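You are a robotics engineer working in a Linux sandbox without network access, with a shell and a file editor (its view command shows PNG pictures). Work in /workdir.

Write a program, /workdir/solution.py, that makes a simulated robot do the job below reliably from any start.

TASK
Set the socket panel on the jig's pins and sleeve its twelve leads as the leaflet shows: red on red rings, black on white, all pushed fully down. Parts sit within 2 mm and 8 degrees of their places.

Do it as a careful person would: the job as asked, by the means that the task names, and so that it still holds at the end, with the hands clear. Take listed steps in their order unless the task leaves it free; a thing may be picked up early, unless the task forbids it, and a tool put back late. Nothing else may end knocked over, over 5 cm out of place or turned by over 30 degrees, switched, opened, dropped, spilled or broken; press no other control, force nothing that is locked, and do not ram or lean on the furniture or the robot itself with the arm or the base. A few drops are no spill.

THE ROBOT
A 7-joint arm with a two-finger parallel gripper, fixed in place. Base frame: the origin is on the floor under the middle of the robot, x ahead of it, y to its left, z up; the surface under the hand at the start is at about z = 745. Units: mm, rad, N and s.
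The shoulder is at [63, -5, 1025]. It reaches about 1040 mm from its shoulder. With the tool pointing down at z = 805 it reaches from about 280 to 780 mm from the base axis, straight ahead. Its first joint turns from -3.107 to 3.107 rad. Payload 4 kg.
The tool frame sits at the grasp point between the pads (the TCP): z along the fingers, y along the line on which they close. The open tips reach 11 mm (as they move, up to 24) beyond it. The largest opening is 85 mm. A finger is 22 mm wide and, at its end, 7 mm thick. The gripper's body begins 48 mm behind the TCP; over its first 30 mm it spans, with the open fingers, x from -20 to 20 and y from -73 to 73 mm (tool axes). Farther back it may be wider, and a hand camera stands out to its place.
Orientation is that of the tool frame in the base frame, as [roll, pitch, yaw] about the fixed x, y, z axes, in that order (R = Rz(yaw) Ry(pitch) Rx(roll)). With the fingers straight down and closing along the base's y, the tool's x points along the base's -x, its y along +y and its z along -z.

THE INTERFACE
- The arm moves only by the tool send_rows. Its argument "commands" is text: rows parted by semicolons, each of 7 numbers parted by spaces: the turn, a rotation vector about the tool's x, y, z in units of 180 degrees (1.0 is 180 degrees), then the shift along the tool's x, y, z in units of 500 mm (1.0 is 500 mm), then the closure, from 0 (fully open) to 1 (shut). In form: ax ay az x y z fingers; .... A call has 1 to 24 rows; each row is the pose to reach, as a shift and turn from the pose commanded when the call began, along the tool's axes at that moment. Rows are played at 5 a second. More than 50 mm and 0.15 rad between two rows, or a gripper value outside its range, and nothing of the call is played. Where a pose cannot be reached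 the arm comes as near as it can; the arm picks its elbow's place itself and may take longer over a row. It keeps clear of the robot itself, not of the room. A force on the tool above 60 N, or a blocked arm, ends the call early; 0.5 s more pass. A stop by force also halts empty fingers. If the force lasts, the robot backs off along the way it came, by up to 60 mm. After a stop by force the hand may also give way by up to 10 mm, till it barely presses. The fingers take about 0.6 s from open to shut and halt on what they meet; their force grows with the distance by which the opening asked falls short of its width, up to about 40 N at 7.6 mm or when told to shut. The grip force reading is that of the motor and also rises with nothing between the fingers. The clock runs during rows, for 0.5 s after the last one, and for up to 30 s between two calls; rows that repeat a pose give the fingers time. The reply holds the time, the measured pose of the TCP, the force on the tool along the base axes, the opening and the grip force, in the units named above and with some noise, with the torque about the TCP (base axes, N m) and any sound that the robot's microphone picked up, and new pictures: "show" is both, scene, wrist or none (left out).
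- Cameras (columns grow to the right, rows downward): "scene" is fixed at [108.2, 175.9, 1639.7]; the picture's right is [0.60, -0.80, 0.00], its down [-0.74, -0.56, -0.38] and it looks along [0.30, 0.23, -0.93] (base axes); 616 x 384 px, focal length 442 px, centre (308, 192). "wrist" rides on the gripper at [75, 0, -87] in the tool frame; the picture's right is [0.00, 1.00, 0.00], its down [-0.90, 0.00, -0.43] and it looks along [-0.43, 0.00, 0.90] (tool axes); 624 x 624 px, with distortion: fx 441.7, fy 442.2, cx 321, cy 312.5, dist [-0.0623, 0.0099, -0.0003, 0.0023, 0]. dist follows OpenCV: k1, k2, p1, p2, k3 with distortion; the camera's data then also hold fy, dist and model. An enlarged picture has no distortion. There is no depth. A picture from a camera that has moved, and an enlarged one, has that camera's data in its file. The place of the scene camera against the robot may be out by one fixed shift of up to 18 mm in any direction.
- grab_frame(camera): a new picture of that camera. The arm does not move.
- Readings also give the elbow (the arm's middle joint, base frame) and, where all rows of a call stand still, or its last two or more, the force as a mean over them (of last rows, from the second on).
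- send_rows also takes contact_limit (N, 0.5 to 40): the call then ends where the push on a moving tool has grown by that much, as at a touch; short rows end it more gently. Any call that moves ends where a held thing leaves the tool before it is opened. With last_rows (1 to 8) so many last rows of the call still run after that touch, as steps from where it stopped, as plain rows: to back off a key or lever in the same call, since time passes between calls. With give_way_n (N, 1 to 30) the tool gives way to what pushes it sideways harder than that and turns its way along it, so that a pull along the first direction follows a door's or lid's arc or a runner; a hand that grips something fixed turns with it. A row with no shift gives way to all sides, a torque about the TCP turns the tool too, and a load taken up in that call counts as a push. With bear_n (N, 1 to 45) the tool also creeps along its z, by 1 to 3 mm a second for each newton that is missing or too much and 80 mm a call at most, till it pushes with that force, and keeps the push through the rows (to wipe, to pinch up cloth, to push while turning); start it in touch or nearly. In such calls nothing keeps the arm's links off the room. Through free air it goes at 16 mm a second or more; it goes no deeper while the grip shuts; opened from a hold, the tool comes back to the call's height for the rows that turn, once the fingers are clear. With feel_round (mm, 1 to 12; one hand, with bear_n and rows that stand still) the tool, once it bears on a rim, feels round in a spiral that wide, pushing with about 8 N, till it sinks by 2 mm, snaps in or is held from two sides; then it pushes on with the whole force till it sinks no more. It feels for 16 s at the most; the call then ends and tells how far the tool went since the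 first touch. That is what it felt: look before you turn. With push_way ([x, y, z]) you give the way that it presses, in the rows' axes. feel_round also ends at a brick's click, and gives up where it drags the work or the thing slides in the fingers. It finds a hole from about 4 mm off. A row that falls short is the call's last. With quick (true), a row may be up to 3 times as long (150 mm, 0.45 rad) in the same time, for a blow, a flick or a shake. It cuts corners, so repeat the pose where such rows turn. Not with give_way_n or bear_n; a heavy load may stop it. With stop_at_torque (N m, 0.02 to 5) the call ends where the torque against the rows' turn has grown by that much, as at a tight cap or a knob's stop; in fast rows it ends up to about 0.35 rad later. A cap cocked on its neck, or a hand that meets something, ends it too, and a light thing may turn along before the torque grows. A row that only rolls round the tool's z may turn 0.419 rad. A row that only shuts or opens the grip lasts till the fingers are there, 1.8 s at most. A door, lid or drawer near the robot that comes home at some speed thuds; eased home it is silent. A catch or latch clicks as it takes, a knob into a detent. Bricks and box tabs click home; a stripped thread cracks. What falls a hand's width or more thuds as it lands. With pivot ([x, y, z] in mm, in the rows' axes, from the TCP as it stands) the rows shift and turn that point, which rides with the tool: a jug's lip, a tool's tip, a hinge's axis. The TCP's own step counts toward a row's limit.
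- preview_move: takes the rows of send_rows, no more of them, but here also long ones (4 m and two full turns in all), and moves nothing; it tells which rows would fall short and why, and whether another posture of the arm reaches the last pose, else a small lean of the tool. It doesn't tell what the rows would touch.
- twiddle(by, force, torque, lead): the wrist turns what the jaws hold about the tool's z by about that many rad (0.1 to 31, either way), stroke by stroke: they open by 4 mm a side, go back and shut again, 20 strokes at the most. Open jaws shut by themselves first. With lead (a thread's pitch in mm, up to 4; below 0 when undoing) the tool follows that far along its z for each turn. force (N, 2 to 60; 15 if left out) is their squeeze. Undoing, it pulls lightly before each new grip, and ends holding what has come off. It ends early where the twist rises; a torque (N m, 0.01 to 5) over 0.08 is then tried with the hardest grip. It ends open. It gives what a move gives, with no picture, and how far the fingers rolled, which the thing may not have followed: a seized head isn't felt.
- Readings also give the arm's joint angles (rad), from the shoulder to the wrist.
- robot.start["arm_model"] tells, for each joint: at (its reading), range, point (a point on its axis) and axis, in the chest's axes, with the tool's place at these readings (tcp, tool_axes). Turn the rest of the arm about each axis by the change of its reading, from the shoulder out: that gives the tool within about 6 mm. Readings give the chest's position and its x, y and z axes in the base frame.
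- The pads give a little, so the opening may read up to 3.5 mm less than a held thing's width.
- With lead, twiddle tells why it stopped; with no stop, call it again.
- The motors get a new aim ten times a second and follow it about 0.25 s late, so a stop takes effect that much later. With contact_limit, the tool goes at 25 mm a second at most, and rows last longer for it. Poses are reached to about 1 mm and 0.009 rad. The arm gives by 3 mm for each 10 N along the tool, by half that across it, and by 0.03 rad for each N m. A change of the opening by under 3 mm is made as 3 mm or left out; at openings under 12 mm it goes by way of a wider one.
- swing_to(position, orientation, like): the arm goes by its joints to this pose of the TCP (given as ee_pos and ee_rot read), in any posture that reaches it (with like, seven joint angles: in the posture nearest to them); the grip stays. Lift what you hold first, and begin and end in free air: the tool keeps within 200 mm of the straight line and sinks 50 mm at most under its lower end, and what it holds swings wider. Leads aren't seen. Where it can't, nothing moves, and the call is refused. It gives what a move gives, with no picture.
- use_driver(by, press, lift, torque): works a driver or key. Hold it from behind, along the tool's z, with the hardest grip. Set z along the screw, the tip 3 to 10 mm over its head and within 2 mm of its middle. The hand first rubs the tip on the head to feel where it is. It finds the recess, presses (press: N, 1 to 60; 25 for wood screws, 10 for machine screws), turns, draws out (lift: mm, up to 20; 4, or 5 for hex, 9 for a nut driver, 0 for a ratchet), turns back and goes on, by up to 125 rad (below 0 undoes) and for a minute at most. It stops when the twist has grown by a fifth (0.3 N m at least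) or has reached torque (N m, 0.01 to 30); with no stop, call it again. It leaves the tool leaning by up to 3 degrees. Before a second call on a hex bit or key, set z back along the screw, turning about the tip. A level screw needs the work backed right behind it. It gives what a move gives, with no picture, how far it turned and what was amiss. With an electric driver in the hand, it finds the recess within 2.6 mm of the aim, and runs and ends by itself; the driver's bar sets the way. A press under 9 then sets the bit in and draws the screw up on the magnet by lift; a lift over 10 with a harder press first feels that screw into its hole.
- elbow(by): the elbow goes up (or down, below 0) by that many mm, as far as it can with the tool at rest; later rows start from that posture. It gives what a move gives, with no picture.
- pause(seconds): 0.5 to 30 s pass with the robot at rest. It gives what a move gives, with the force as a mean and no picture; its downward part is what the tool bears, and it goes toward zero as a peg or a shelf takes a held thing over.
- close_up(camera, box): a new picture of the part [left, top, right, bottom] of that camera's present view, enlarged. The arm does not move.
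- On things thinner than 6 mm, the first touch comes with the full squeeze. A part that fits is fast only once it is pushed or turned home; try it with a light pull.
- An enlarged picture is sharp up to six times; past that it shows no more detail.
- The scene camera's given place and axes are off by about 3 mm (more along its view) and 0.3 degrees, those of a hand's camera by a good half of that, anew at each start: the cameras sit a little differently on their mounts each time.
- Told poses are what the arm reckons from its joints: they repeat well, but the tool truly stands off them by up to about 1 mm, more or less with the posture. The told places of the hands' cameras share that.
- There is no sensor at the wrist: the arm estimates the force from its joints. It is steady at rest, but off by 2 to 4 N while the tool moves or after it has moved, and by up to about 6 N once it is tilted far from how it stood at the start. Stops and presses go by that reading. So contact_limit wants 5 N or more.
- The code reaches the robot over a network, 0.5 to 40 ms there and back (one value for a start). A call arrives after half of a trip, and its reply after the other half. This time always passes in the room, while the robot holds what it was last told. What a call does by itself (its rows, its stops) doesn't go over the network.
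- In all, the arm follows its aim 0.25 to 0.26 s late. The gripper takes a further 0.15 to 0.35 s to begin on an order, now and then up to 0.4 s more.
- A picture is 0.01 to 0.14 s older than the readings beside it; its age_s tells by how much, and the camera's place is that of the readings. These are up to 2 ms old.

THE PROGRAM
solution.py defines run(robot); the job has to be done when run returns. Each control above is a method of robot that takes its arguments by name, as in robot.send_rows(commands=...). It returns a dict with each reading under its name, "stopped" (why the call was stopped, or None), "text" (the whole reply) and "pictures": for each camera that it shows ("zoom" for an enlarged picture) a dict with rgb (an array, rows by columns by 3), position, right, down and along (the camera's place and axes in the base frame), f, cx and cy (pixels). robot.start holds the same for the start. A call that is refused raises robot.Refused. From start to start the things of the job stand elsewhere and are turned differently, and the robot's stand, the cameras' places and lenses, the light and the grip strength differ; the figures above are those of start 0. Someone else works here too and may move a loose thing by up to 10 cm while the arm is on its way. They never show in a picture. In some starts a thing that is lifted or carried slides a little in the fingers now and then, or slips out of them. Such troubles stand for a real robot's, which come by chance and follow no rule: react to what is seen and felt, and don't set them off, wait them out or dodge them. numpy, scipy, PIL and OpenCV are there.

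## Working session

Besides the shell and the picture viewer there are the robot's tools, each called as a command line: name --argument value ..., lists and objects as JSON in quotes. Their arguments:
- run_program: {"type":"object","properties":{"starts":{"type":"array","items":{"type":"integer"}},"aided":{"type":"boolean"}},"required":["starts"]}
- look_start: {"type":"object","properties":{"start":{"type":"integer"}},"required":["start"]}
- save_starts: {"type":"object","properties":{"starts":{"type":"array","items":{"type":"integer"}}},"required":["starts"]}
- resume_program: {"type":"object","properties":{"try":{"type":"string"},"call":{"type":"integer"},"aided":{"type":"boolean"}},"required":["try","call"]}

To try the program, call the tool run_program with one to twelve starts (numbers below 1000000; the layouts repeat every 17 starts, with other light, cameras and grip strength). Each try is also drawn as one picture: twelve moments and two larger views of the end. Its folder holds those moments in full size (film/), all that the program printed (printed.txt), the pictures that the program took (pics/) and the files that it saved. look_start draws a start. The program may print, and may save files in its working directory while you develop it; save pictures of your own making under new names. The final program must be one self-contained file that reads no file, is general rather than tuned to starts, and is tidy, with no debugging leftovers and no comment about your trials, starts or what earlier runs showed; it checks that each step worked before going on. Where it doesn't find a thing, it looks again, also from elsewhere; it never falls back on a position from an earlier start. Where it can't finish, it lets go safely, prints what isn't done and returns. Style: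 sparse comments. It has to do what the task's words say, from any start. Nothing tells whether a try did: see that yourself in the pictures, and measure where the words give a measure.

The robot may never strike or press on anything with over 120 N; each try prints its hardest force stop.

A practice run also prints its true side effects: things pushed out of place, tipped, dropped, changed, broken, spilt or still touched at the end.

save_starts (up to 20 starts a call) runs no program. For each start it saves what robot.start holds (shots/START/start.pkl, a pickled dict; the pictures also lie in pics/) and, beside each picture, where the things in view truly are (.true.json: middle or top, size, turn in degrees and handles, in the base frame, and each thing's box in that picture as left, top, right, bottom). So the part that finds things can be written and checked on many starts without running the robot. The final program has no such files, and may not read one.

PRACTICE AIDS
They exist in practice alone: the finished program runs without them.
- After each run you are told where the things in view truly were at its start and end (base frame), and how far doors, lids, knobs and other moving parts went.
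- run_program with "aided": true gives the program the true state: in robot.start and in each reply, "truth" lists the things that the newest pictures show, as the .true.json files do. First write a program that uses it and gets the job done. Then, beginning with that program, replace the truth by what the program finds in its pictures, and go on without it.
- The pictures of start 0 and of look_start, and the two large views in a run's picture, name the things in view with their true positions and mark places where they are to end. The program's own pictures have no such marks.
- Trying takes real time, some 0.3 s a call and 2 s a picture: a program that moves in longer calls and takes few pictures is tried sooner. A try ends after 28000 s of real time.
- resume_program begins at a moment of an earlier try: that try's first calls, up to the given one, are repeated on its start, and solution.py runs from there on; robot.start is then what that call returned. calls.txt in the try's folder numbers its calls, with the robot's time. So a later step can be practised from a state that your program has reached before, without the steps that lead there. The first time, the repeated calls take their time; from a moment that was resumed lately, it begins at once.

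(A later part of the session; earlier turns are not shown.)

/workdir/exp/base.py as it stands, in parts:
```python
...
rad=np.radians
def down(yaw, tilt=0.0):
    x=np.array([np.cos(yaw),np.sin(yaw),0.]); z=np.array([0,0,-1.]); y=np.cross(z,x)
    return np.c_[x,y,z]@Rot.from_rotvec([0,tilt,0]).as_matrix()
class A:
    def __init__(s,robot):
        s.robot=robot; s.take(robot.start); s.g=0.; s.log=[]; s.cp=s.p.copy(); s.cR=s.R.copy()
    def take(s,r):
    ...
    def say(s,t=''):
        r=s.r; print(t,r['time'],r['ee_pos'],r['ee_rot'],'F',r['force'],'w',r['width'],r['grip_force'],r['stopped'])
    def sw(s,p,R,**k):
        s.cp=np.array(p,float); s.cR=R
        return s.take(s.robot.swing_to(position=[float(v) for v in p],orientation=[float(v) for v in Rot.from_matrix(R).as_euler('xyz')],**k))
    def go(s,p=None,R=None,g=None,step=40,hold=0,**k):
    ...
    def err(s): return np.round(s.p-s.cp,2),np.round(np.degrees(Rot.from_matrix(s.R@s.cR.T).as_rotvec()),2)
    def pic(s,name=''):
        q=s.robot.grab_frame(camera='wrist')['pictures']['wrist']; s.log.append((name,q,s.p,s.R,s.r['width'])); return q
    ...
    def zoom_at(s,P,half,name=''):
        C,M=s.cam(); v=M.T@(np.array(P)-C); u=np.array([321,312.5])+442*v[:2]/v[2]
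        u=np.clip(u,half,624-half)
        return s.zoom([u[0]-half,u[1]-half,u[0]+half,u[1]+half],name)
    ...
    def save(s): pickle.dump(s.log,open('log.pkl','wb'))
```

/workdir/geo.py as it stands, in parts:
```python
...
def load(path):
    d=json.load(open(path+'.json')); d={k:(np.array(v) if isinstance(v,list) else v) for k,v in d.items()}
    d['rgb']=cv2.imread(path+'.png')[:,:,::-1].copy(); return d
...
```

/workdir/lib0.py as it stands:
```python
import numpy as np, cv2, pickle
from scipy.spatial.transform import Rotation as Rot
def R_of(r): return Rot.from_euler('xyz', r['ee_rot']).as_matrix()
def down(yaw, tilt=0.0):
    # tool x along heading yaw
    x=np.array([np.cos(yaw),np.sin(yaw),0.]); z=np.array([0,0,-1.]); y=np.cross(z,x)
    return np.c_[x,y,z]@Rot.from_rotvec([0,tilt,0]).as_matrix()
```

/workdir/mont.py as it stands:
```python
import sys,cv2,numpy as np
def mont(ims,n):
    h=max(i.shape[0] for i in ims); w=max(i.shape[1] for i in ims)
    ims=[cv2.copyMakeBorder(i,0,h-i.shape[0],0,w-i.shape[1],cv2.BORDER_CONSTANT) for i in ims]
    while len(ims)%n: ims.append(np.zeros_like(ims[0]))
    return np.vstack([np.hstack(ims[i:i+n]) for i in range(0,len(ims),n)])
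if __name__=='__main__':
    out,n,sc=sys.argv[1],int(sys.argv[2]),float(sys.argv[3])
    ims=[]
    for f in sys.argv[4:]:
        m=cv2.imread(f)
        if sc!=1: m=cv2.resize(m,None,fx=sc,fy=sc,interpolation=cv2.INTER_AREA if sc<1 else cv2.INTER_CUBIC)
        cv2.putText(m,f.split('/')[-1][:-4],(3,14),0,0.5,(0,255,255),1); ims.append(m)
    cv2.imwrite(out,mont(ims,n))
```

run_program --starts '[0]'

```text
start 0: the program ran to its end; ended at 119 s after 127 calls; force stops 0; side effects: none; picture: runs/006_start0/film.png
truly, at the start (base frame, mm): twelve-up socket panel middle [390.0, 318.0, 763.0], turned -44.0 degrees; long black sleeve middle [447.0, 572.0, 749.0], turned 55.0 degrees; long black sleeve middle [442.0, 500.0, 748.0], turned 141.0 degrees; long black sleeve middle [586.0, 421.0, 749.0], turned -177.0 degrees; long black sleeve middle [530.0, 227.0, 749.0], turned -176.0 degrees; long black sleeve middle [297.0, 412.0, 749.0], turned 163.0 degrees; long black sleeve middle [235.0, 464.0, 749.0], turned 23.0 degrees; long black sleeve middle [527.0, 492.0, 749.0], turned 68.0 degrees; long black sleeve middle [519.0, 330.0, 761.0], turned -120.0 degrees; long red sleeve middle [458.0, 494.0, 748.0], turned 78.0 degrees; long red sleeve middle [624.0, 281.0, 748.0], turned -48.0 degrees; long red sleeve middle [465.0, 180.0, 749.0], turned -177.0 degrees; long red sleeve middle [452.0, 338.0, 749.0], turned 109.0 degrees; leaflet middle [602.0, 598.0, 878.0], turned -45.0 degrees
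truly, at the end (base frame, mm): twelve-up socket panel middle [390.0, 318.0, 763.0], turned -44.0 degrees; long black sleeve middle [447.0, 572.0, 749.0], turned 55.0 degrees; long black sleeve middle [442.0, 500.0, 748.0], turned 141.0 degrees; long black sleeve middle [530.0, 227.0, 749.0], turned -176.0 degrees; long black sleeve middle [297.0, 412.0, 749.0], turned 163.0 degrees; long black sleeve middle [235.0, 464.0, 749.0], turned 23.0 degrees; long black sleeve middle [527.0, 492.0, 749.0], turned 68.0 degrees; long black sleeve middle [519.0, 330.0, 761.0], turned -120.0 degrees; long red sleeve middle [458.0, 494.0, 748.0], turned 78.0 degrees; long red sleeve middle [465.0, 180.0, 749.0], turned -177.0 degrees; long red sleeve middle [452.0, 338.0, 749.0], turned 109.0 degrees; leaflet middle [602.0, 598.0, 878.0], turned -45.0 degrees
first (array([-0.6,  0.1, -0.1]), array([-0.06,  0.1 ,  0.03]))
 hold (array([-0.4, -0.1,  0.1]), array([-0.13,  0.02, -0.04]))
 hold (array([-0.4, -0.1,  0.1]), array([-0.13,  0.02, -0.04]))
 hold (array([-0.4, -0.1,  0.1]), array([-0.13,  0.02, -0.04]))
6 6 [0.2 0.1 0.2] [-0.13  0.02 -0.04] next [ 0.5 -0.1  0. ] [-0.13  0.02 -0.16]
6 6 [-0.3  0.6  0.3] [-0.13  0.02 -0.04] next [ 0.5  0.  -0.2] [-0.13  0.02 -0.16]
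6 6 [-0.3  0.3 -0.2] [-0.13  0.02 -0.04] next [0.3 0.1 0. ] [-0.13  0.02 -0.16]
6 1 [-0.1  0.5  0.1] [-0.13  0.02 -0.04] next [ 0.2 -0.1 -0.1] [-0.13  0.02 -0.16]
6 1 [-0.2  0.4  0.4] [-0.13  0.02 -0.04] next [ 0.4  0.  -0.1] [-0.16 -0.01 -0.19]
6 1 [ 0.2  0.4 -0.3] [-0.13  0.02 -0.04] next [ 0.9  0.1 -0.1] [-0.13  0.02 -0.16]
3 1 [0.1 0.4 0.1] [-0.13  0.02 -0.04] next [0.5 0.1 1. ] [-0.13  0.02 -0.16]
3 1 [0.3 0.8 0.1] [-0.13  0.02 -0.04] next [ 0.6  0.  -0.5] [-0.13  0.02 -0.16]
15 5 [-0.1  0.6  0.4] [-0.13  0.02 -0.04] next [ 0.8  0.2 -0.1] [-0.13  0.02 -0.16]
15 5 [ 0.3  0.4 -0.4] [-0.13  0.02 -0.1 ] next [1.1 0.3 0. ] [-0.13  0.02 -0.16]
servo [0.8, 0.68, 0.57, 1.21, 0.85, 0.15]
servo [0.72, 1.01, 0.22, 0.15, 0.22, 0.22]
servo [0.89, 0.54, 0.54, 0.71, 0.58, 0.56]
servo [0.18, 0.48, 0.57, 0.79, 0.61, 0.71]
first (array([-0.1,  0.7, -0.7]), array([ 0.07, -0.02,  0.04]))
 hold (array([ 0. ,  0.6, -0.5]), array([-0.05, -0.14, -0.08]))
 hold (array([ 0. ,  0.5, -0.6]), array([-0.05, -0.14, -0.08]))
 hold (array([ 0. ,  0.6, -0.6]), array([-0.05, -0.14, -0.08]))
6 6 [-0.1  0.6  0. ] [-0.11 -0.08  0.01] next [-0.1  0.6 -0.3] [-0.11 -0.08  0.01]
6 6 [ 0.9  0.4 -0.2] [-0.11 -0.08  0.01] next [ 0.3 -0.1  0.4] [-0.11 -0.08  0.01]
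6 6 [0.5 0.4 0. ] [-0.11 -0.08  0.01] next [0.6 0.5 0.1] [-0.11 -0.08  0.01]
6 1 [0.3 0.4 0.6] [-0.11 -0.08  0.01] next [0.2 0.4 0. ] [-0.11 -0.08  0.01]
6 1 [0.7 0.  0.1] [-0.11 -0.08  0.01] next [0.8 0.3 0.4] [-0.11 -0.08  0.01]
6 1 [0.5 0.4 0.2] [-0.11 -0.08  0.01] next [0.6 0.  0.7] [-0.11 -0.08  0.01]
3 1 [0.5 0.1 0.9] [-0.11 -0.08  0.01] next [0.4 0.  0. ] [-0.11 -0.08  0.01]
3 1 [0.6 0.4 1.1] [-0.11 -0.08  0.01] next [0.3 0.3 1.2] [-0.11 -0.08  0.01]
15 5 [-0.1  0.3  0.3] [-0.01 -0.1  -0.08] next [-0.1  0.3  0.6] [-0.04 -0.07 -0.04]
15 5 [0.2 0.3 0.5] [-0.04 -0.07 -0.04] next [0.  0.6 0.2] [-0.04 -0.07 -0.04]
servo [0.1, 0.18, 0.27, 0.76, 0.85, 0.59]
servo [0.84, 0.21, 0.14, 0.14, 0.14, 0.14]
servo [0.59, 0.65, 0.41, 0.41, 0.53, 0.5]
servo [0.82, 0.63, 0.94, 0.65, 0.53, 0.74]
```

```bash
cd /workdir; cat runs/006_start0/printed.txt
```

```text
first (array([-0.6,  0.1, -0.1]), array([-0.06,  0.1 ,  0.03]))
 hold (array([-0.4, -0.1,  0.1]), array([-0.13,  0.02, -0.04]))
 hold (array([-0.4, -0.1,  0.1]), array([-0.13,  0.02, -0.04]))
 hold (array([-0.4, -0.1,  0.1]), array([-0.13,  0.02, -0.04]))
6 6 [0.2 0.1 0.2] [-0.13  0.02 -0.04] next [ 0.5 -0.1  0. ] [-0.13  0.02 -0.16]
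6 6 [-0.3  0.6  0.3] [-0.13  0.02 -0.04] next [ 0.5  0.  -0.2] [-0.13  0.02 -0.16]
6 6 [-0.3  0.3 -0.2] [-0.13  0.02 -0.04] next [0.3 0.1 0. ] [-0.13  0.02 -0.16]
6 1 [-0.1  0.5  0.1] [-0.13  0.02 -0.04] next [ 0.2 -0.1 -0.1] [-0.13  0.02 -0.16]
6 1 [-0.2  0.4  0.4] [-0.13  0.02 -0.04] next [ 0.4  0.  -0.1] [-0.16 -0.01 -0.19]
6 1 [ 0.2  0.4 -0.3] [-0.13  0.02 -0.04] next [ 0.9  0.1 -0.1] [-0.13  0.02 -0.16]
3 1 [0.1 0.4 0.1] [-0.13  0.02 -0.04] next [0.5 0.1 1. ] [-0.13  0.02 -0.16]
3 1 [0.3 0.8 0.1] [-0.13  0.02 -0.04] next [ 0.6  0.  -0.5] [-0.13  0.02 -0.16]
15 5 [-0.1  0.6  0.4] [-0.13  0.02 -0.04] next [ 0.8  0.2 -0.1] [-0.13  0.02 -0.16]
15 5 [ 0.3  0.4 -0.4] [-0.13  0.02 -0.1 ] next [1.1 0.3 0. ] [-0.13  0.02 -0.16]
servo [0.8, 0.68, 0.57, 1.21, 0.85, 0.15]
servo [0.72, 1.01, 0.22, 0.15, 0.22, 0.22]
servo [0.89, 0.54, 0.54, 0.71, 0.58, 0.56]
servo [0.18, 0.48, 0.57, 0.79, 0.61, 0.71]
first (array([-0.1,  0.7, -0.7]), array([ 0.07, -0.02,  0.04]))
 hold (array([ 0. ,  0.6, -0.5]), array([-0.05, -0.14, -0.08]))
 hold (array([ 0. ,  0.5, -0.6]), array([-0.05, -0.14, -0.08]))
 hold (array([ 0. ,  0.6, -0.6]), array([-0.05, -0.14, -0.08]))
6 6 [-0.1  0.6  0. ] [-0.11 -0.08  0.01] next [-0.1  0.6 -0.3] [-0.11 -0.08  0.01]
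6 6 [ 0.9  0.4 -0.2] [-0.11 -0.08  0.01] next [ 0.3 -0.1  0.4] [-0.11 -0.08  0.01]
6 6 [0.5 0.4 0. ] [-0.11 -0.08  0.01] next [0.6 0.5 0.1] [-0.11 -0.08  0.01]
6 1 [0.3 0.4 0.6] [-0.11 -0.08  0.01] next [0.2 0.4 0. ] [-0.11 -0.08  0.01]
6 1 [0.7 0.  0.1] [-0.11 -0.08  0.01] next [0.8 0.3 0.4] [-0.11 -0.08  0.01]
6 1 [0.5 0.4 0.2] [-0.11 -0.08  0.01] next [0.6 0.  0.7] [-0.11 -0.08  0.01]
3 1 [0.5 0.1 0.9] [-0.11 -0.08  0.01] next [0.4 0.  0. ] [-0.11 -0.08  0.01]
3 1 [0.6 0.4 1.1] [-0.11 -0.08  0.01] next [0.3 0.3 1.2] [-0.11 -0.08  0.01]
15 5 [-0.1  0.3  0.3] [-0.01 -0.1  -0.08] next [-0.1  0.3  0.6] [-0.04 -0.07 -0.04]
15 5 [0.2 0.3 0.5] [-0.04 -0.07 -0.04] next [0.  0.6 0.2] [-0.04 -0.07 -0.04]
servo [0.1, 0.18, 0.27, 0.76, 0.85, 0.59]
servo [0.84, 0.21, 0.14, 0.14, 0.14, 0.14]
servo [0.59, 0.65, 0.41, 0.41, 0.53, 0.5]
servo [0.82, 0.63, 0.94, 0.65, 0.53, 0.74]
```

```bash
cd /workdir; cat > exp/e4.py <<'EOF'
TIP=23.8
def pick(a,S,head,t,along):
    R=down(head,rad(t)); s=np.sign(t)
    corner=np.array([-11*s,0,TIP]); fwd=s*np.array([np.cos(head),np.sin(head),0])
    p=np.array([S[0],S[1],745.])-fwd*along-R@corner
    a.go(p+[0,0,80],R,g=0.8); a.go(p+[0,0,8]); a.say('over'); a.pic('over')
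    a.go(p-[0,0,3],step=1.5,contact_limit=5); a.say('touch'); print((a.p+a.R@corner))
    a.go(a.cp+[0,0,0.7]); a.go(g=1,hold=3); a.say('shut'); print((a.p+a.R@corner))
    a.zoom_at(a.p+a.R@[0,0,26],52,'shut')
    a.go(a.cp+[0,0,70]); a.say('up'); a.zoom_at(a.p+a.R@[0,0,26],52,'up')
    return p
def run(robot):
    a=A(robot)
    a.sw([465,200,900],down(rad(200)))
    for S,head,t,al in (((465,180),rad(273),50,5),((530,227),rad(274),-30,5),((235,464),rad(113),50,5),((297,412),rad(253),-30,5))[:3]:
        a.go([a.cp[0],a.cp[1],900]); a.go([S[0],S[1],900],down(rad(200))); 
        p=pick(a,S,head,t,al); R=a.cR
        R2=down(rad(225) if t>0 else rad(135),rad(t-90*np.sign(t)))
        if t>0: R2=down(rad(135),rad(t-90))
        a.go([a.cp[0],a.cp[1],880]); a.go([400,330,880],down(rad(180))); a.go([400,330,860],R2); 
        a.go(np.array([390.3,300.1,800])-R2@[0,0,TIP]); a.say('hover'); a.pic('hover'); a.zoom_at(a.p+a.R@[0,0,26],52,'hover')
        a.go(a.cp+[0,0,60]); a.go([400,330,880],down(rad(180))); a.go(p+[0,0,80],R); a.go(p+[0,0,1.5]); a.go(g=0.8,hold=2); a.go(p+[0,0,80]); a.pic('released')
    a.save()
EOF
cat exp/base.py exp/e4.py > solution.py
```

```text
(no output)
```

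run_program --starts '[0]'

```text
start 0: the program ran to its end; ended at 99 s after 73 calls; force stops 0; side effects: none; picture: runs/007_start0/film.png
truly, at the start (base frame, mm): twelve-up socket panel middle [390.0, 318.0, 763.0], turned -44.0 degrees; long black sleeve middle [447.0, 572.0, 749.0], turned 55.0 degrees; long black sleeve middle [442.0, 500.0, 748.0], turned 141.0 degrees; long black sleeve middle [586.0, 421.0, 749.0], turned -177.0 degrees; long black sleeve middle [530.0, 227.0, 749.0], turned -176.0 degrees; long black sleeve middle [297.0, 412.0, 749.0], turned 163.0 degrees; long black sleeve middle [235.0, 464.0, 749.0], turned 23.0 degrees; long black sleeve middle [527.0, 492.0, 749.0], turned 68.0 degrees; long black sleeve middle [519.0, 330.0, 761.0], turned -120.0 degrees; long red sleeve middle [458.0, 494.0, 748.0], turned 78.0 degrees; long red sleeve middle [624.0, 281.0, 748.0], turned -48.0 degrees; long red sleeve middle [465.0, 180.0, 749.0], turned -177.0 degrees; long red sleeve middle [452.0, 338.0, 749.0], turned 109.0 degrees; leaflet middle [602.0, 598.0, 878.0], turned -45.0 degrees
truly, at the end (base frame, mm): twelve-up socket panel middle [390.0, 318.0, 763.0], turned -44.0 degrees; long black sleeve middle [447.0, 572.0, 749.0], turned 55.0 degrees; long black sleeve middle [297.0, 412.0, 749.0], turned 163.0 degrees; long black sleeve middle [235.0, 464.0, 749.0], turned 23.0 degrees; long black sleeve middle [527.0, 492.0, 749.0], turned 68.0 degrees; long red sleeve middle [466.0, 180.0, 748.0], turned 2.0 degrees; leaflet middle [602.0, 598.0, 878.0], turned -45.0 degrees
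over 7.1 [470.8, 202.4, 786.2] [-3.026, -0.729, -1.815] F [-2.0, 1.7, 1.9] w 16.7 0.1 None
touch 9.3 [472.5, 204.2, 775.4] [-3.027, -0.726, -1.815] F [-1.5, 1.4, 0.9] w 16.7 0.0 None
[473.33432747 196.29306905 750.415518  ]
shut 11.9 [472.6, 204.1, 775.7] [-3.027, -0.726, -1.815] F [-1.3, 1.2, 0.9] w 0.0 31.6 None
[473.43432747 196.19306905 750.715518  ]
up 12.9 [465.0, 194.7, 846.0] [-3.025, -0.721, -1.815] F [-1.0, 0.6, 0.2] w 0.0 31.8 None
hover 20.1 [407.2, 327.4, 825.4] [2.932, 0.644, 2.016] F [-1.8, 2.0, 3.4] w 0.0 31.4 None
over 37.9 [534.7, 208.6, 784.0] [-3.11, 0.616, -1.887] F [2.3, -1.8, -0.3] w 16.7 0.1 None
touch 40.3 [535.1, 208.3, 777.4] [-3.11, 0.614, -1.887] F [3.1, -1.5, -1.0] w 16.7 0.1 stopped in row 8: the force on the tool changed by as much as was asked; the commanded pose now lies on the row's line, as far along as the tool got
[537.28052512 212.54696971 751.61922114]
shut 42.8 [535.7, 208.9, 777.8] [-3.11, 0.614, -1.887] F [2.6, -0.8, -2.0] w 0.0 31.8 None
[537.88052512 213.14696971 752.01922114]
up 43.9 [531.4, 203.0, 847.4] [-3.109, 0.614, -1.885] F [1.8, -1.0, -2.6] w 0.0 32.0 None
hover 51.3 [443.3, 315.4, 815.0] [2.963, -1.093, 2.107] F [5.3, 1.3, -1.8] w 0.0 32.3 None
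over 74.0 [358.9, 533.0, 792.4] [3.049, -0.953, 1.646] F [3.7, -1.4, -1.6] w 16.7 0.0 None
touch 76.2 [359.6, 533.8, 780.8] [3.049, -0.95, 1.642] F [4.4, 0.4, -1.4] w 16.7 0.0 None
[360.87880624 546.80177095 758.06767485]
shut 78.7 [359.2, 534.0, 782.0] [3.049, -0.95, 1.644] F [4.5, 0.8, -1.4] w 0.0 32.2 None
[360.45280015 547.00430256 759.26767485]
up 79.8 [355.5, 527.6, 851.5] [3.049, -0.948, 1.644] F [3.6, -0.2, -2.4] w 0.0 31.9 None
hover 87.4 [430.8, 348.4, 823.4] [3.039, 0.646, 1.89] F [-2.9, 1.2, 1.6] w 0.0 32.2 None
```

```bash
cd /workdir; cat > kin.py <<'EOF'
import numpy as np
from scipy.spatial.transform import Rotation as Rot
def skew(a): return np.array([[0,-a[2],a[1]],[a[2],0,-a[0]],[-a[1],a[0],0.]])
class Kin:
    def __init__(s,start):
        m=start['arm_model']; o=np.array(start['chest position']); C=np.array(start['chest axes']).T
        s.at=np.array(m['at']); s.lo,s.hi=np.array(m['range']).T
        s.pt=o+np.array(m['point'])@C.T; ax=np.array(m['axis'])@C.T; s.ax=ax/np.linalg.norm(ax,axis=1,keepdims=True)
        s.tcp=o+C@m['tcp']; s.R0=Rot.from_matrix(C@np.array(m['tool_axes']).T).as_matrix()
        s.K=[skew(a) for a in s.ax]; s.K2=[k@k for k in s.K]
    def fk(s,q):
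        R=np.eye(3);t=np.zeros(3);P=[];Ax=[]
        for i in range(7):
            P.append(R@s.pt[i]+t);Ax.append(R@s.ax[i]); d=q[i]-s.at[i]
            R=R@(np.eye(3)+np.sin(d)*s.K[i]+(1-np.cos(d))*s.K2[i]); t=P[-1]-R@s.pt[i]
        return R@s.tcp+t,R@s.R0,np.array(P),np.array(Ax)
EOF
python3 - <<'EOF'
import pickle,numpy as np
from kin import *
np.set_printoptions(precision=3,suppress=True)
S=[pickle.load(open(f'shots/{i}/start.pkl','rb')) for i in range(17)]
k=Kin(S[0])
for s in S:
    p,R,P,A=k.fk(s['arm_model']['at']); print(np.array(s['joint angles']),s['chest position'],s['arm_model']['point'][0],p-s['ee_pos'])
for q,p0 in (([0.225, 0.305, -0.855, 2.121, 1.545, 0.356, 1.574],[400.1, 399.9, 999.8]),([0.346, 1.002, -0.934, 1.274, 0.796, 1.244, 2.634],[470.3, 400.2, 849.4])):
    print(k.fk(q)[0]-p0)
print(k.fk(np.zeros(7)))
EOF
cat runs/007_start0/calls.txt | head -20
```

```text
[ 0.499  0.525 -0.223  1.285  0.112  1.342  2.424] [-0.0, -0.1, 1024.8] [60.0, 0.0, -128.4] [ 0.  -0.2  0.2]
[ 1.066  0.297 -0.005  1.511  0.002  1.333  2.07 ] [-0.0, 0.0, 1024.8] [60.0, 0.0, -128.4] [0.05  0.104 0.036]
[ 0.464  0.463 -0.251  1.239  0.11   1.454  2.438] [0.0, -0.1, 1024.8] [60.0, 0.0, -128.4] [ 0.002 -0.04  -0.101]
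[-0.517  0.438 -1.119  1.583  0.398  1.374  2.499] [0.2, 0.2, 1024.8] [60.0, 0.0, -128.4] [-0.087  0.088 -0.045]
[-0.358  0.538 -1.094  1.415  0.476  1.473  2.421] [0.1, 0.1, 1024.7] [60.0, 0.0, -128.4] [-0.01  -0.189 -0.1  ]
[-0.03   0.312 -0.646  1.588  0.192  1.307  2.499] [0.1, -0.0, 1024.8] [60.0, 0.0, -128.4] [ 0.04  -0.08  -0.174]
[ 1.023  0.271  0.035  1.419 -0.01   1.452  2.154] [-0.0, -0.0, 1024.8] [60.0, 0.0, -128.4] [ 0.015 -0.189 -0.076]
[ 0.494  0.293 -0.253  1.609  0.077  1.248  2.381] [0.1, 0.2, 1024.7] [60.0, 0.0, -128.4] [-0.073 -0.129 -0.065]
[ 1.237  0.216 -0.009  1.534  0.002  1.391  1.897] [0.1, 0.1, 1024.9] [60.0, 0.0, -128.4] [ 0.146 -0.274 -0.112]
[-0.243  0.45  -0.883  1.494  0.351  1.365  2.478] [-0.2, 0.2, 1024.6] [60.0, 0.0, -128.4] [ 0.142 -0.195 -0.101]
[ 1.306  0.307  0.009  1.368 -0.003  1.464  1.845] [0.0, -0.1, 1024.7] [60.0, 0.0, -128.4] [-0.03  -0.15  -0.158]
[ 2.194 -0.764  1.382  1.562  0.759  1.709  2.386] [0.0, 0.0, 1024.8] [60.0, 0.0, -128.4] [ 0.141  0.028 -0.241]
[ 0.464  0.398 -0.279  1.489  0.112  1.271  2.386] [0.0, -0.0, 1024.8] [60.0, 0.0, -128.4] [0.182 0.163 0.134]
[ 0.564  0.305 -0.19   1.663  0.061  1.18   2.372] [-0.1, -0.0, 1024.8] [60.0, 0.0, -128.4] [-0.137  0.033 -0.099]
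[ 0.562  0.456 -0.148  1.253  0.066  1.435  2.438] [0.1, 0.1, 1024.7] [60.0, 0.0, -128.4] [ 0.1   -0.038 -0.176]
[ 0.209  0.525  0.749  1.454 -0.361  1.304 -2.576] [-0.1, -0.0, 1024.8] [60.0, 0.0, -128.4] [-0.107 -0.383  0.052]
[ 1.34   0.438  0.087  1.367 -0.037  1.335  1.888] [0.1, 0.2, 1024.6] [60.0, 0.0, -128.4] [-0.017 -0.113  0.117]
[ 0.027 -0.706 -0.422]
[0.161 0.514 0.05 ]
(array([  60.137,    1.221, 2069.484]), array([[-1.,  0., -0.],
       [-0., -1.,  0.],
       [-0.,  0.,  1.]]), array([[  60.   ,   -0.1  ,  896.4  ],
       [  60.037,   -5.471, 1024.8  ],
       [  59.995,  -11.837, 1235.135],
       [  59.987,   -5.477, 1445.595],
       [  60.055,    0.864, 1654.009],
       [  60.037,    1.047, 1759.983],
       [  60.092,    1.259, 1927.384]]), array([[ 0.,  0.,  1.],
       [-0.,  1.,  0.],
       [ 0.,  0., -1.],
       [ 0.,  1., -0.],
       [ 0.,  0., -1.],
       [-0.,  1.,  0.],
       [ 0., -0., -1.]]))
1 2.0 s swing_to
2 2.7 s send_rows
3 3.6 s send_rows
4 6.2 s send_rows
5 7.1 s send_rows
6 7.1 s grab_frame
7 9.3 s send_rows
8 10.0 s send_rows
9 11.9 s send_rows
10 11.9 s close_up
11 12.9 s send_rows
12 12.9 s close_up
13 13.9 s send_rows
14 17.0 s send_rows
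15 19.1 s send_rows
16 20.1 s send_rows
17 20.1 s grab_frame
18 20.1 s close_up
19 21.1 s send_rows
20 23.2 s send_rows
```

View /workdir/runs/007_start0/film.png

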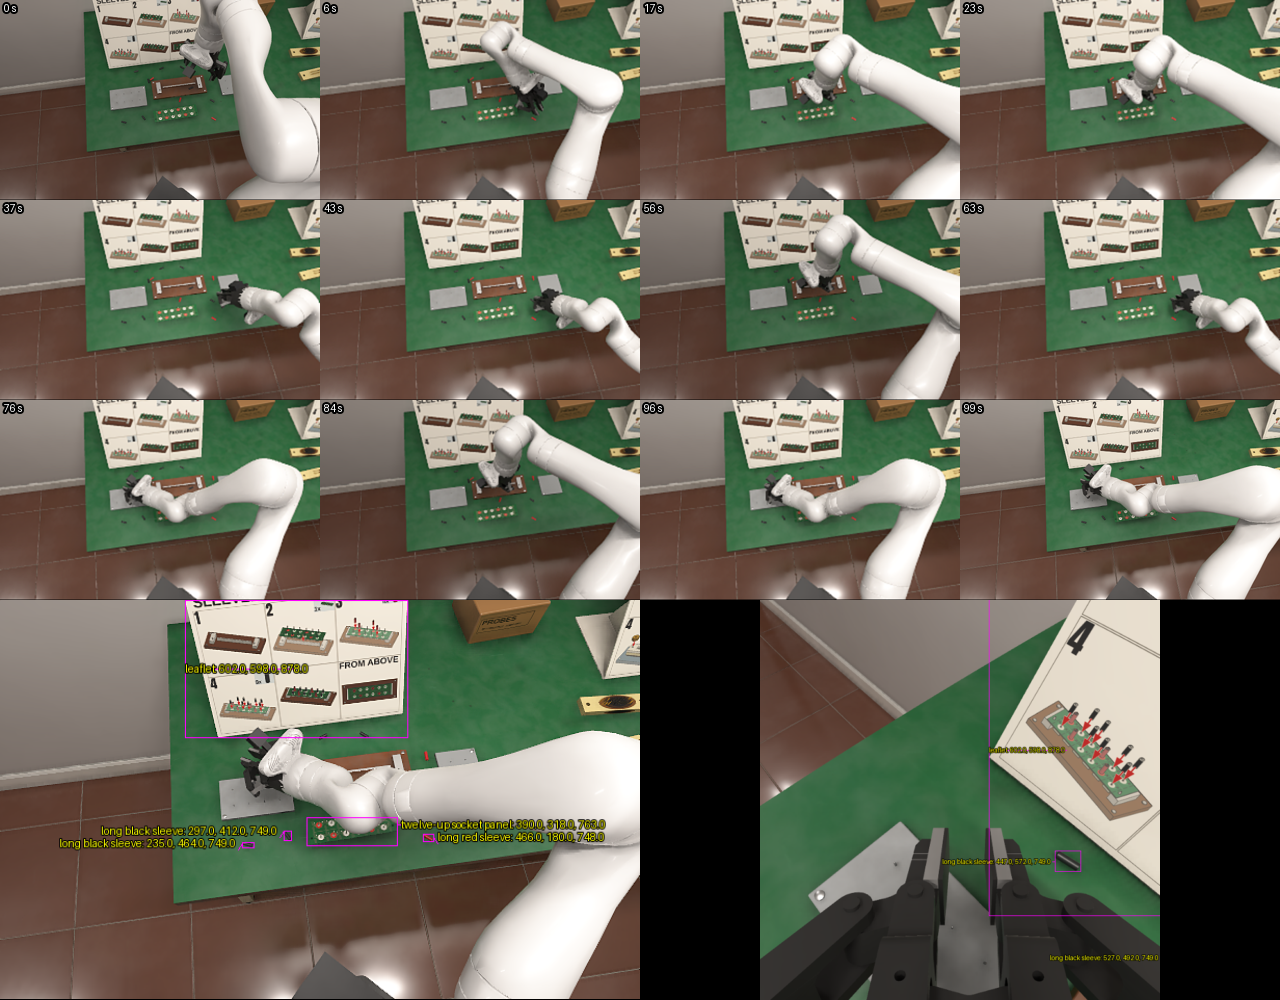

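```bash
cd /workdir; cat >> kin.py <<'EOF'
    def postures(s,p,R,n=37):
        """Joint angles that reach a pose, over the elbow's swivel and both wrist folds."""
        S=np.r_[s.pt[0,:2],s.pt[1,2]]
        l1=np.linalg.norm(s.pt[3]-s.pt[1]); l2=np.linalg.norm(s.pt[5]-s.pt[3]); l3=np.linalg.norm(s.tcp-s.pt[5])
        W=p-l3*R[:,2]-S; d=np.linalg.norm(W); c=(d*d-l1*l1-l2*l2)/(2*l1*l2)
        if abs(c)>=1: return np.zeros((0,7))
        q4=np.arccos(c); u=W/d; a=(d*d+l1*l1-l2*l2)/(2*d); h=np.sqrt(l1*l1-a*a)
        side=np.cross([0,0,1.],u); side/=np.linalg.norm(side); up=np.cross(u,side)
        psi=np.linspace(-1.2,1.2,n)[:,None]
        E=a*u+h*(np.cos(psi)*up+np.sin(psi)*side)
        z=E/l1; y=np.cross(z,W-E); y/=np.linalg.norm(y,axis=1,keepdims=True)
        M=np.stack([np.cross(y,z),y,z],axis=2)
        A=Rot.from_matrix(M).as_euler('ZYZ')
        M=M@Rot.from_rotvec([0,q4,0]).as_matrix()
        B=Rot.from_matrix(M.transpose(0,2,1)@R@np.diag([-1.,-1,1])).as_euler('ZYZ')
        q=np.c_[A[:,0],A[:,1],-A[:,2],np.full(n,q4),-B[:,0],B[:,1],-B[:,2]]
        q=np.r_[q,q*[1,1,1,1,1,-1,1]+[0,0,0,0,np.pi,0,np.pi]]
        return (q+np.pi)%(2*np.pi)-np.pi
    def posture(s,p,R,q0=None,margin=0.12):
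        q=s.postures(p,R)
        room=np.minimum(q-s.lo,s.hi-q).min(axis=1) if len(q) else np.zeros(0)
        q,room=q[room>margin],room[room>margin]
        if not len(q): return None
        cost=1.0*np.abs(q[:,2])+8*np.maximum(0,0.5-room)+2*(q[:,5]<0)+4*np.maximum(0,0.35-np.abs(q[:,5]))
        if q0 is not None: cost=cost+0.3*np.abs(q-q0).sum(axis=1)
        return q[np.argmin(cost)]
EOF
python3 - <<'EOF'
import pickle,numpy as np,time
from kin import *
from lib0 import down
np.set_printoptions(precision=2,suppress=True,linewidth=200)
s=pickle.load(open(f'shots/0/start.pkl','rb'));k=Kin(s)
for t in (0,-30,-40,50,60):
  print('tilt',t,' heading rel. to azimuth 0,30,..330')
  for r in (380,450,550,620,720,800):
    o=''
    for h in range(0,360,30):
        R=down(np.radians(45+h),np.radians(t)); p=np.array([r*.707,r*.707,770])-R@[0,0,24]
        q=k.posture(p,R)
        o+='   -   ' if q is None else ' %4.2f%s '%(np.minimum(q-k.lo,k.hi-q).min(),'f' if q[5]<0 else ' ')
    print(r,o)
R=down(1.0,0.5);p=np.array([400,400,800.]);t=time.time();q=k.posture(p,R);print(time.time()-t,q,k.fk(q)[0],k.fk(q)[1]-R)
EOF
```

```text
tilt 0  heading rel. to azimuth 0,30,..330
380  0.34   0.34   0.34   0.34   0.34   0.34   0.34   0.34   0.34   0.34   0.34   0.34  
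450  0.56   0.56   0.56   0.56   0.56   0.54   0.54   0.56   0.56   0.56   0.56   0.56  
550  0.92   0.92   0.92   0.92   0.92   0.52   0.54   0.51   0.88   0.92   0.92   0.92  
620  1.11   1.11   1.11   1.11   1.03   0.51   0.53   0.53   0.89   1.11   1.11   1.11  
720  0.73   0.73   0.73   0.73   0.73   0.50   0.38   0.49   0.73   0.73   0.73   0.73  
800    -      -      -      -      -      -      -      -      -      -      -      -   
tilt -30  heading rel. to azimuth 0,30,..330
380  0.86   0.86   0.72   0.50   0.24     -      -      -      -    0.38   0.62   0.81  
450  0.68   0.72   0.89   0.71   0.43   0.16     -      -    0.31   0.60   0.87   0.78  
550  0.37   0.44   0.67   0.98   0.73   0.46   0.33   0.40   0.64   0.95   0.76   0.50  
620    -      -    0.45   0.85   0.98   0.69   0.56   0.63   0.88   0.96   0.56   0.16  
720    -      -      -    0.50   1.09   1.06   0.91   1.00   1.19   0.68     -      -   
800    -      -      -      -    0.59   1.04   0.50   0.91   0.73     -      -      -   
tilt -40  heading rel. to azimuth 0,30,..330
380  0.63   0.66   0.82   0.59   0.26     -      -      -      -    0.44   0.74   0.73  
450  0.43   0.48   0.69   0.79   0.43     -      -      -    0.29   0.65   0.80   0.55  
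550    -    0.12   0.48   0.84   0.72   0.36   0.17   0.27   0.59   0.96   0.57   0.21  
620    -      -    0.17   0.71   0.95   0.57   0.39   0.50   0.83   0.85   0.36     -   
720    -      -      -    0.31   1.06   0.92   0.73   0.85   1.17   0.60     -      -   
800    -      -      -      -    0.68   1.17   1.04   1.17   0.85     -      -      -   
tilt 50  heading rel. to azimuth 0,30,..330
380    -      -      -    0.51   0.50   0.53   0.35   0.43   0.51   0.51   0.30     -   
450    -      -    0.29   0.51   0.53   0.35   0.15   0.26   0.52   0.49   0.46     -   
550    -    0.19   0.52   0.54   0.45     -      -      -    0.25   0.55   0.51   0.29  
620  0.27   0.40   0.51   0.70     -      -      -      -      -    0.56   0.60   0.49  
720  0.51   0.52   0.83   0.48     -      -      -      -      -      -    0.88   0.52  
800  0.50   0.74   0.91     -      -      -      -      -      -      -    0.72   0.86  
tilt 60  heading rel. to azimuth 0,30,..330
380    -      -    0.17   0.54   0.50   0.37   0.17   0.26   0.52   0.54   0.38     -   
450    -      -    0.31   0.51   0.53   0.12     -      -    0.37   0.52   0.52     -   
550    -    0.15   0.52   0.49   0.25     -      -      -      -    0.51   0.52   0.28  
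620  0.15   0.35   0.50   0.57     -      -      -      -      -    0.50   0.49   0.46  
720  0.51f  0.50   0.64   0.28     -      -      -      -      -      -    0.73   0.51  
800  0.78f  0.50   0.90     -      -      -      -      -      -      -    0.72   0.51  
0.0003838539123535156 [ 1.12  0.69  0.42  2.09 -1.87  0.35  1.95] [402.19 403.66 796.93] [[ 0. -0.  0.]
 [-0. -0. -0.]
 [ 0.  0.  0.]]
```

```bash
cd /workdir
python3 - <<'EOF'
s=open('exp/base.py').read()
s=s.replace("s.cR=s.R.copy()","s.cR=s.R.copy(); s.kin=Kin(robot.start)")
s=s.replace("    def go(","""    def swk(s,p,R):
        q=s.kin.posture(np.array(p,float),R,np.array(s.r['joint angles'])); r=s.sw(p,R,like=[float(v) for v in q])
        print('swing',np.round(q,2),np.round(np.array(r['joint angles'])-q,2),r['stopped'],s.err()); return r
    def go(""")
open('exp/base.py','w').write(s)
EOF
cat > exp/e4.py <<'EOF'
TIP=23.8
def pick(a,S,head,t,along):
    R=down(head,rad(t)); s=np.sign(t)
    corner=np.array([-11*s,0,TIP]); fwd=s*np.array([np.cos(head),np.sin(head),0])
    p=np.array([S[0],S[1],745.])-fwd*along-R@corner
    a.swk(p+[0,0,150],R); a.go(p+[0,0,8],g=0.8); a.say('over'); a.pic('over')
    a.go(p-[0,0,3],step=1.5,contact_limit=5); a.say('touch'); print((a.p+a.R@corner))
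    a.go(a.cp+[0,0,0.7]); a.go(g=1,hold=3); a.say('shut'); print((a.p+a.R@corner))
    a.zoom_at(a.p+a.R@[0,0,26],52,'shut')
    a.go(a.cp+[0,0,150]); a.say('up'); a.zoom_at(a.p+a.R@[0,0,26],52,'up')
    return p
def run(robot):
    a=A(robot)
    for S,head,t,al in (((465,180),rad(273),50,5),((530,227),rad(274),-30,5),((235,464),rad(293),50,5)):
        p=pick(a,S,head,t,al); R=a.cR
        R2=down(rad(-45),rad(t-90*np.sign(t)))
        q=np.array([390.3,300.1,802])-R2@[0,0,TIP]
        a.swk(q+[0,0,100],R2)
        a.go(q); a.say('hover'); a.pic('hover'); a.zoom_at(a.p+a.R@[0,0,26],52,'hover')
        a.go(a.cp+[0,0,100]); a.swk(p+[0,0,150],R); a.go(p+[0,0,1.5]); a.go(g=0.8,hold=2); a.go(p+[0,0,150])
    a.save()
EOF
cat kin.py exp/base.py exp/e4.py > solution.py
```

```text
(no output)
```

run_program --starts '[0]'

```text
start 0: the program crashed; ended at 74 s after 36 calls; force stops 0; side effects: none; picture: runs/008_start0/film.png
truly, at the start (base frame, mm): twelve-up socket panel middle [390.0, 318.0, 763.0], turned -44.0 degrees; long black sleeve middle [447.0, 572.0, 749.0], turned 55.0 degrees; long black sleeve middle [442.0, 500.0, 748.0], turned 141.0 degrees; long black sleeve middle [586.0, 421.0, 749.0], turned -177.0 degrees; long black sleeve middle [530.0, 227.0, 749.0], turned -176.0 degrees; long black sleeve middle [297.0, 412.0, 749.0], turned 163.0 degrees; long black sleeve middle [235.0, 464.0, 749.0], turned 23.0 degrees; long black sleeve middle [527.0, 492.0, 749.0], turned 68.0 degrees; long black sleeve middle [519.0, 330.0, 761.0], turned -120.0 degrees; long red sleeve middle [458.0, 494.0, 748.0], turned 78.0 degrees; long red sleeve middle [624.0, 281.0, 748.0], turned -48.0 degrees; long red sleeve middle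 [465.0, 180.0, 749.0], turned -177.0 degrees; long red sleeve middle [452.0, 338.0, 749.0], turned 109.0 degrees; leaflet middle [602.0, 598.0, 878.0], turned -45.0 degrees
truly, at the end (base frame, mm): twelve-up socket panel middle [390.0, 318.0, 763.0], turned -44.0 degrees; long black sleeve middle [442.0, 500.0, 748.0], turned 141.0 degrees; long black sleeve middle [586.0, 421.0, 749.0], turned -177.0 degrees; long black sleeve middle [531.0, 227.0, 748.0], turned 4.0 degrees; long black sleeve middle [297.0, 412.0, 749.0], turned 163.0 degrees; long black sleeve middle [235.0, 464.0, 749.0], turned 23.0 degrees; long black sleeve middle [527.0, 492.0, 749.0], turned 68.0 degrees; long black sleeve middle [519.0, 330.0, 761.0], turned -120.0 degrees; long red sleeve middle [458.0, 494.0, 748.0], turned 78.0 degrees; long red sleeve middle [624.0, 281.0, 748.0], turned -48.0 degrees; long red sleeve middle [464.0, 180.0, 748.0], turned -178.0 degrees; long red sleeve middle [452.0, 338.0, 749.0], turned 109.0 degrees; leaflet middle [602.0, 598.0, 878.0], turned -45.0 degrees
.873, -1.522] F [-2.3, 2.0, 3.3] w 7.2 39.6 None
[465.08265613 184.74601659 745.67892992]
up 22.6 [464.1, 196.5, 918.2] [-3.14, -0.873, -1.522] F [-1.5, 2.3, 1.5] w 7.2 39.7 None
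swing [ 0.3   0.67  0.    1.59 -0.63  1.32 -0.79] [-0.02  0.   -0.02  0.    0.01 -0.01 -0.01] None (array([ 0.78,  0.42, -1.03]), array([ 0.  , -0.1 ,  0.02]))
hover 30.8 [400.9, 288.9, 820.4] [-3.142, 0.697, -0.786] F [2.9, -0.7, -1.4] w 7.2 40.0 None
swing [ 1.09  0.93  0.5   1.29  0.29  1.54 -2.26] [ 0.01 -0.01  0.02  0.01 -0.01 -0.01  0.01] None (array([ 0.45,  0.26, -0.62]), array([0.09, 0.02, 0.01]))
swing [ 0.13  0.59  0.    1.62 -0.63  1.   -1.27] [ 0.  0.  0.  0. -0.  0. -0.] None (array([ 0.09,  0.16, -0.61]), array([-0.1 ,  0.07, -0.18]))
over 48.4 [530.8, 219.5, 778.7] [3.138, 0.523, -1.504] F [3.3, -1.5, -0.6] w 16.7 0.0 None
touch 50.8 [530.5, 219.3, 771.2] [3.138, 0.52, -1.505] F [3.3, -1.4, -1.1] w 16.7 0.0 stopped in row 8: the force on the tool changed by as much as was asked; the commanded pose now lies on the row's line, as far along as the tool got
[530.26479499 221.56910541 745.0803553 ]
shut 53.3 [530.6, 219.3, 772.4] [3.138, 0.52, -1.505] F [4.1, -1.1, -1.8] w 7.2 39.5 None
[530.36479499 221.56910541 746.2803553 ]
up 54.6 [529.7, 219.7, 921.9] [3.138, 0.52, -1.505] F [3.3, 0.6, -0.8] w 7.2 39.8 None
swing [ 1.33  0.84  0.    1.59  0.84  1.49 -2.54] [ 0.02  0.    0.04 -0.   -0.02 -0.02  0.02] None (array([0.17, 0.03, 0.  ]), array([ 0.04, -0.02, -0.24]))
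hover 61.9 [375.8, 314.3, 813.3] [-3.141, -1.047, -0.784] F [-3.9, 2.2, 1.7] w 7.2 39.8 None
swing [ 0.13  0.59  0.    1.62 -0.63  1.   -1.27] [-0.01 -0.   -0.01  0.    0.01 -0.   -0.01] None (array([-0.41, -0.24, -0.11]), array([-0.15,  0.07, -0.24]))
Traceback (most recent call last):
  File "solution.py", line 106, in run
    p=pick(a,S,head,t,al); R=a.cR
  File "solution.py", line 97, in pick
    a.swk(p+[0,0,150],R); a.go(p+[0,0,8],g=0.8); a.say('over'); a.pic('over')
    ~~~~~^^^^^^^^^^^^^^^
  File "solution.py", line 62, in swk
    q=s.kin.posture(np.array(p,float),R,np.array(s.r['joint angles'])); r=s.sw(p,R,like=[float(v) for v in q])
                                                                                                           ^
TypeError: 'NoneType' object is not iterable
```

```bash
cd /workdir; head -8 runs/008_start0/printed.txt | cut -c1-150; P=runs/008_start0/pics; F=($(ls $P/*.png | grep -v 000_)); python3 mont.py v/a.png 3 1 ${F[1]} ${F[3]} ${F[4]} ${F[6]} ${F[8]} ${F[9]}
```

```text
swing [ 1.09  0.93  0.5   1.29  0.29  1.54 -2.26] [ 0.02 -0.01  0.03  0.02 -0.01 -0.01  0.01] None (array([-0.05, -0.04, -0.42]), array([-0.19, -0.07,
over 15.5 [464.4, 196.1, 776.6] [-3.14, -0.876, -1.524] F [-3.9, 3.0, 1.8] w 16.7 0.0 None
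touch 17.9 [464.4, 195.9, 768.1] [-3.14, -0.873, -1.522] F [-2.6, 2.4, 3.9] w 16.7 0.1 stopped in row 8: the force on the tool changed by as much as w
[464.98265613 184.74601659 744.37892992]
shut 20.5 [464.5, 195.9, 769.4] [-3.14, -0.873, -1.522] F [-2.3, 2.0, 3.3] w 7.2 39.6 None
[465.08265613 184.74601659 745.67892992]
up 22.6 [464.1, 196.5, 918.2] [-3.14, -0.873, -1.522] F [-1.5, 2.3, 1.5] w 7.2 39.7 None
swing [ 0.3   0.67  0.    1.59 -0.63  1.32 -0.79] [-0.02  0.   -0.02  0.    0.01 -0.01 -0.01] None (array([ 0.78,  0.42, -1.03]), array([ 0.  , -0.1 ,
```

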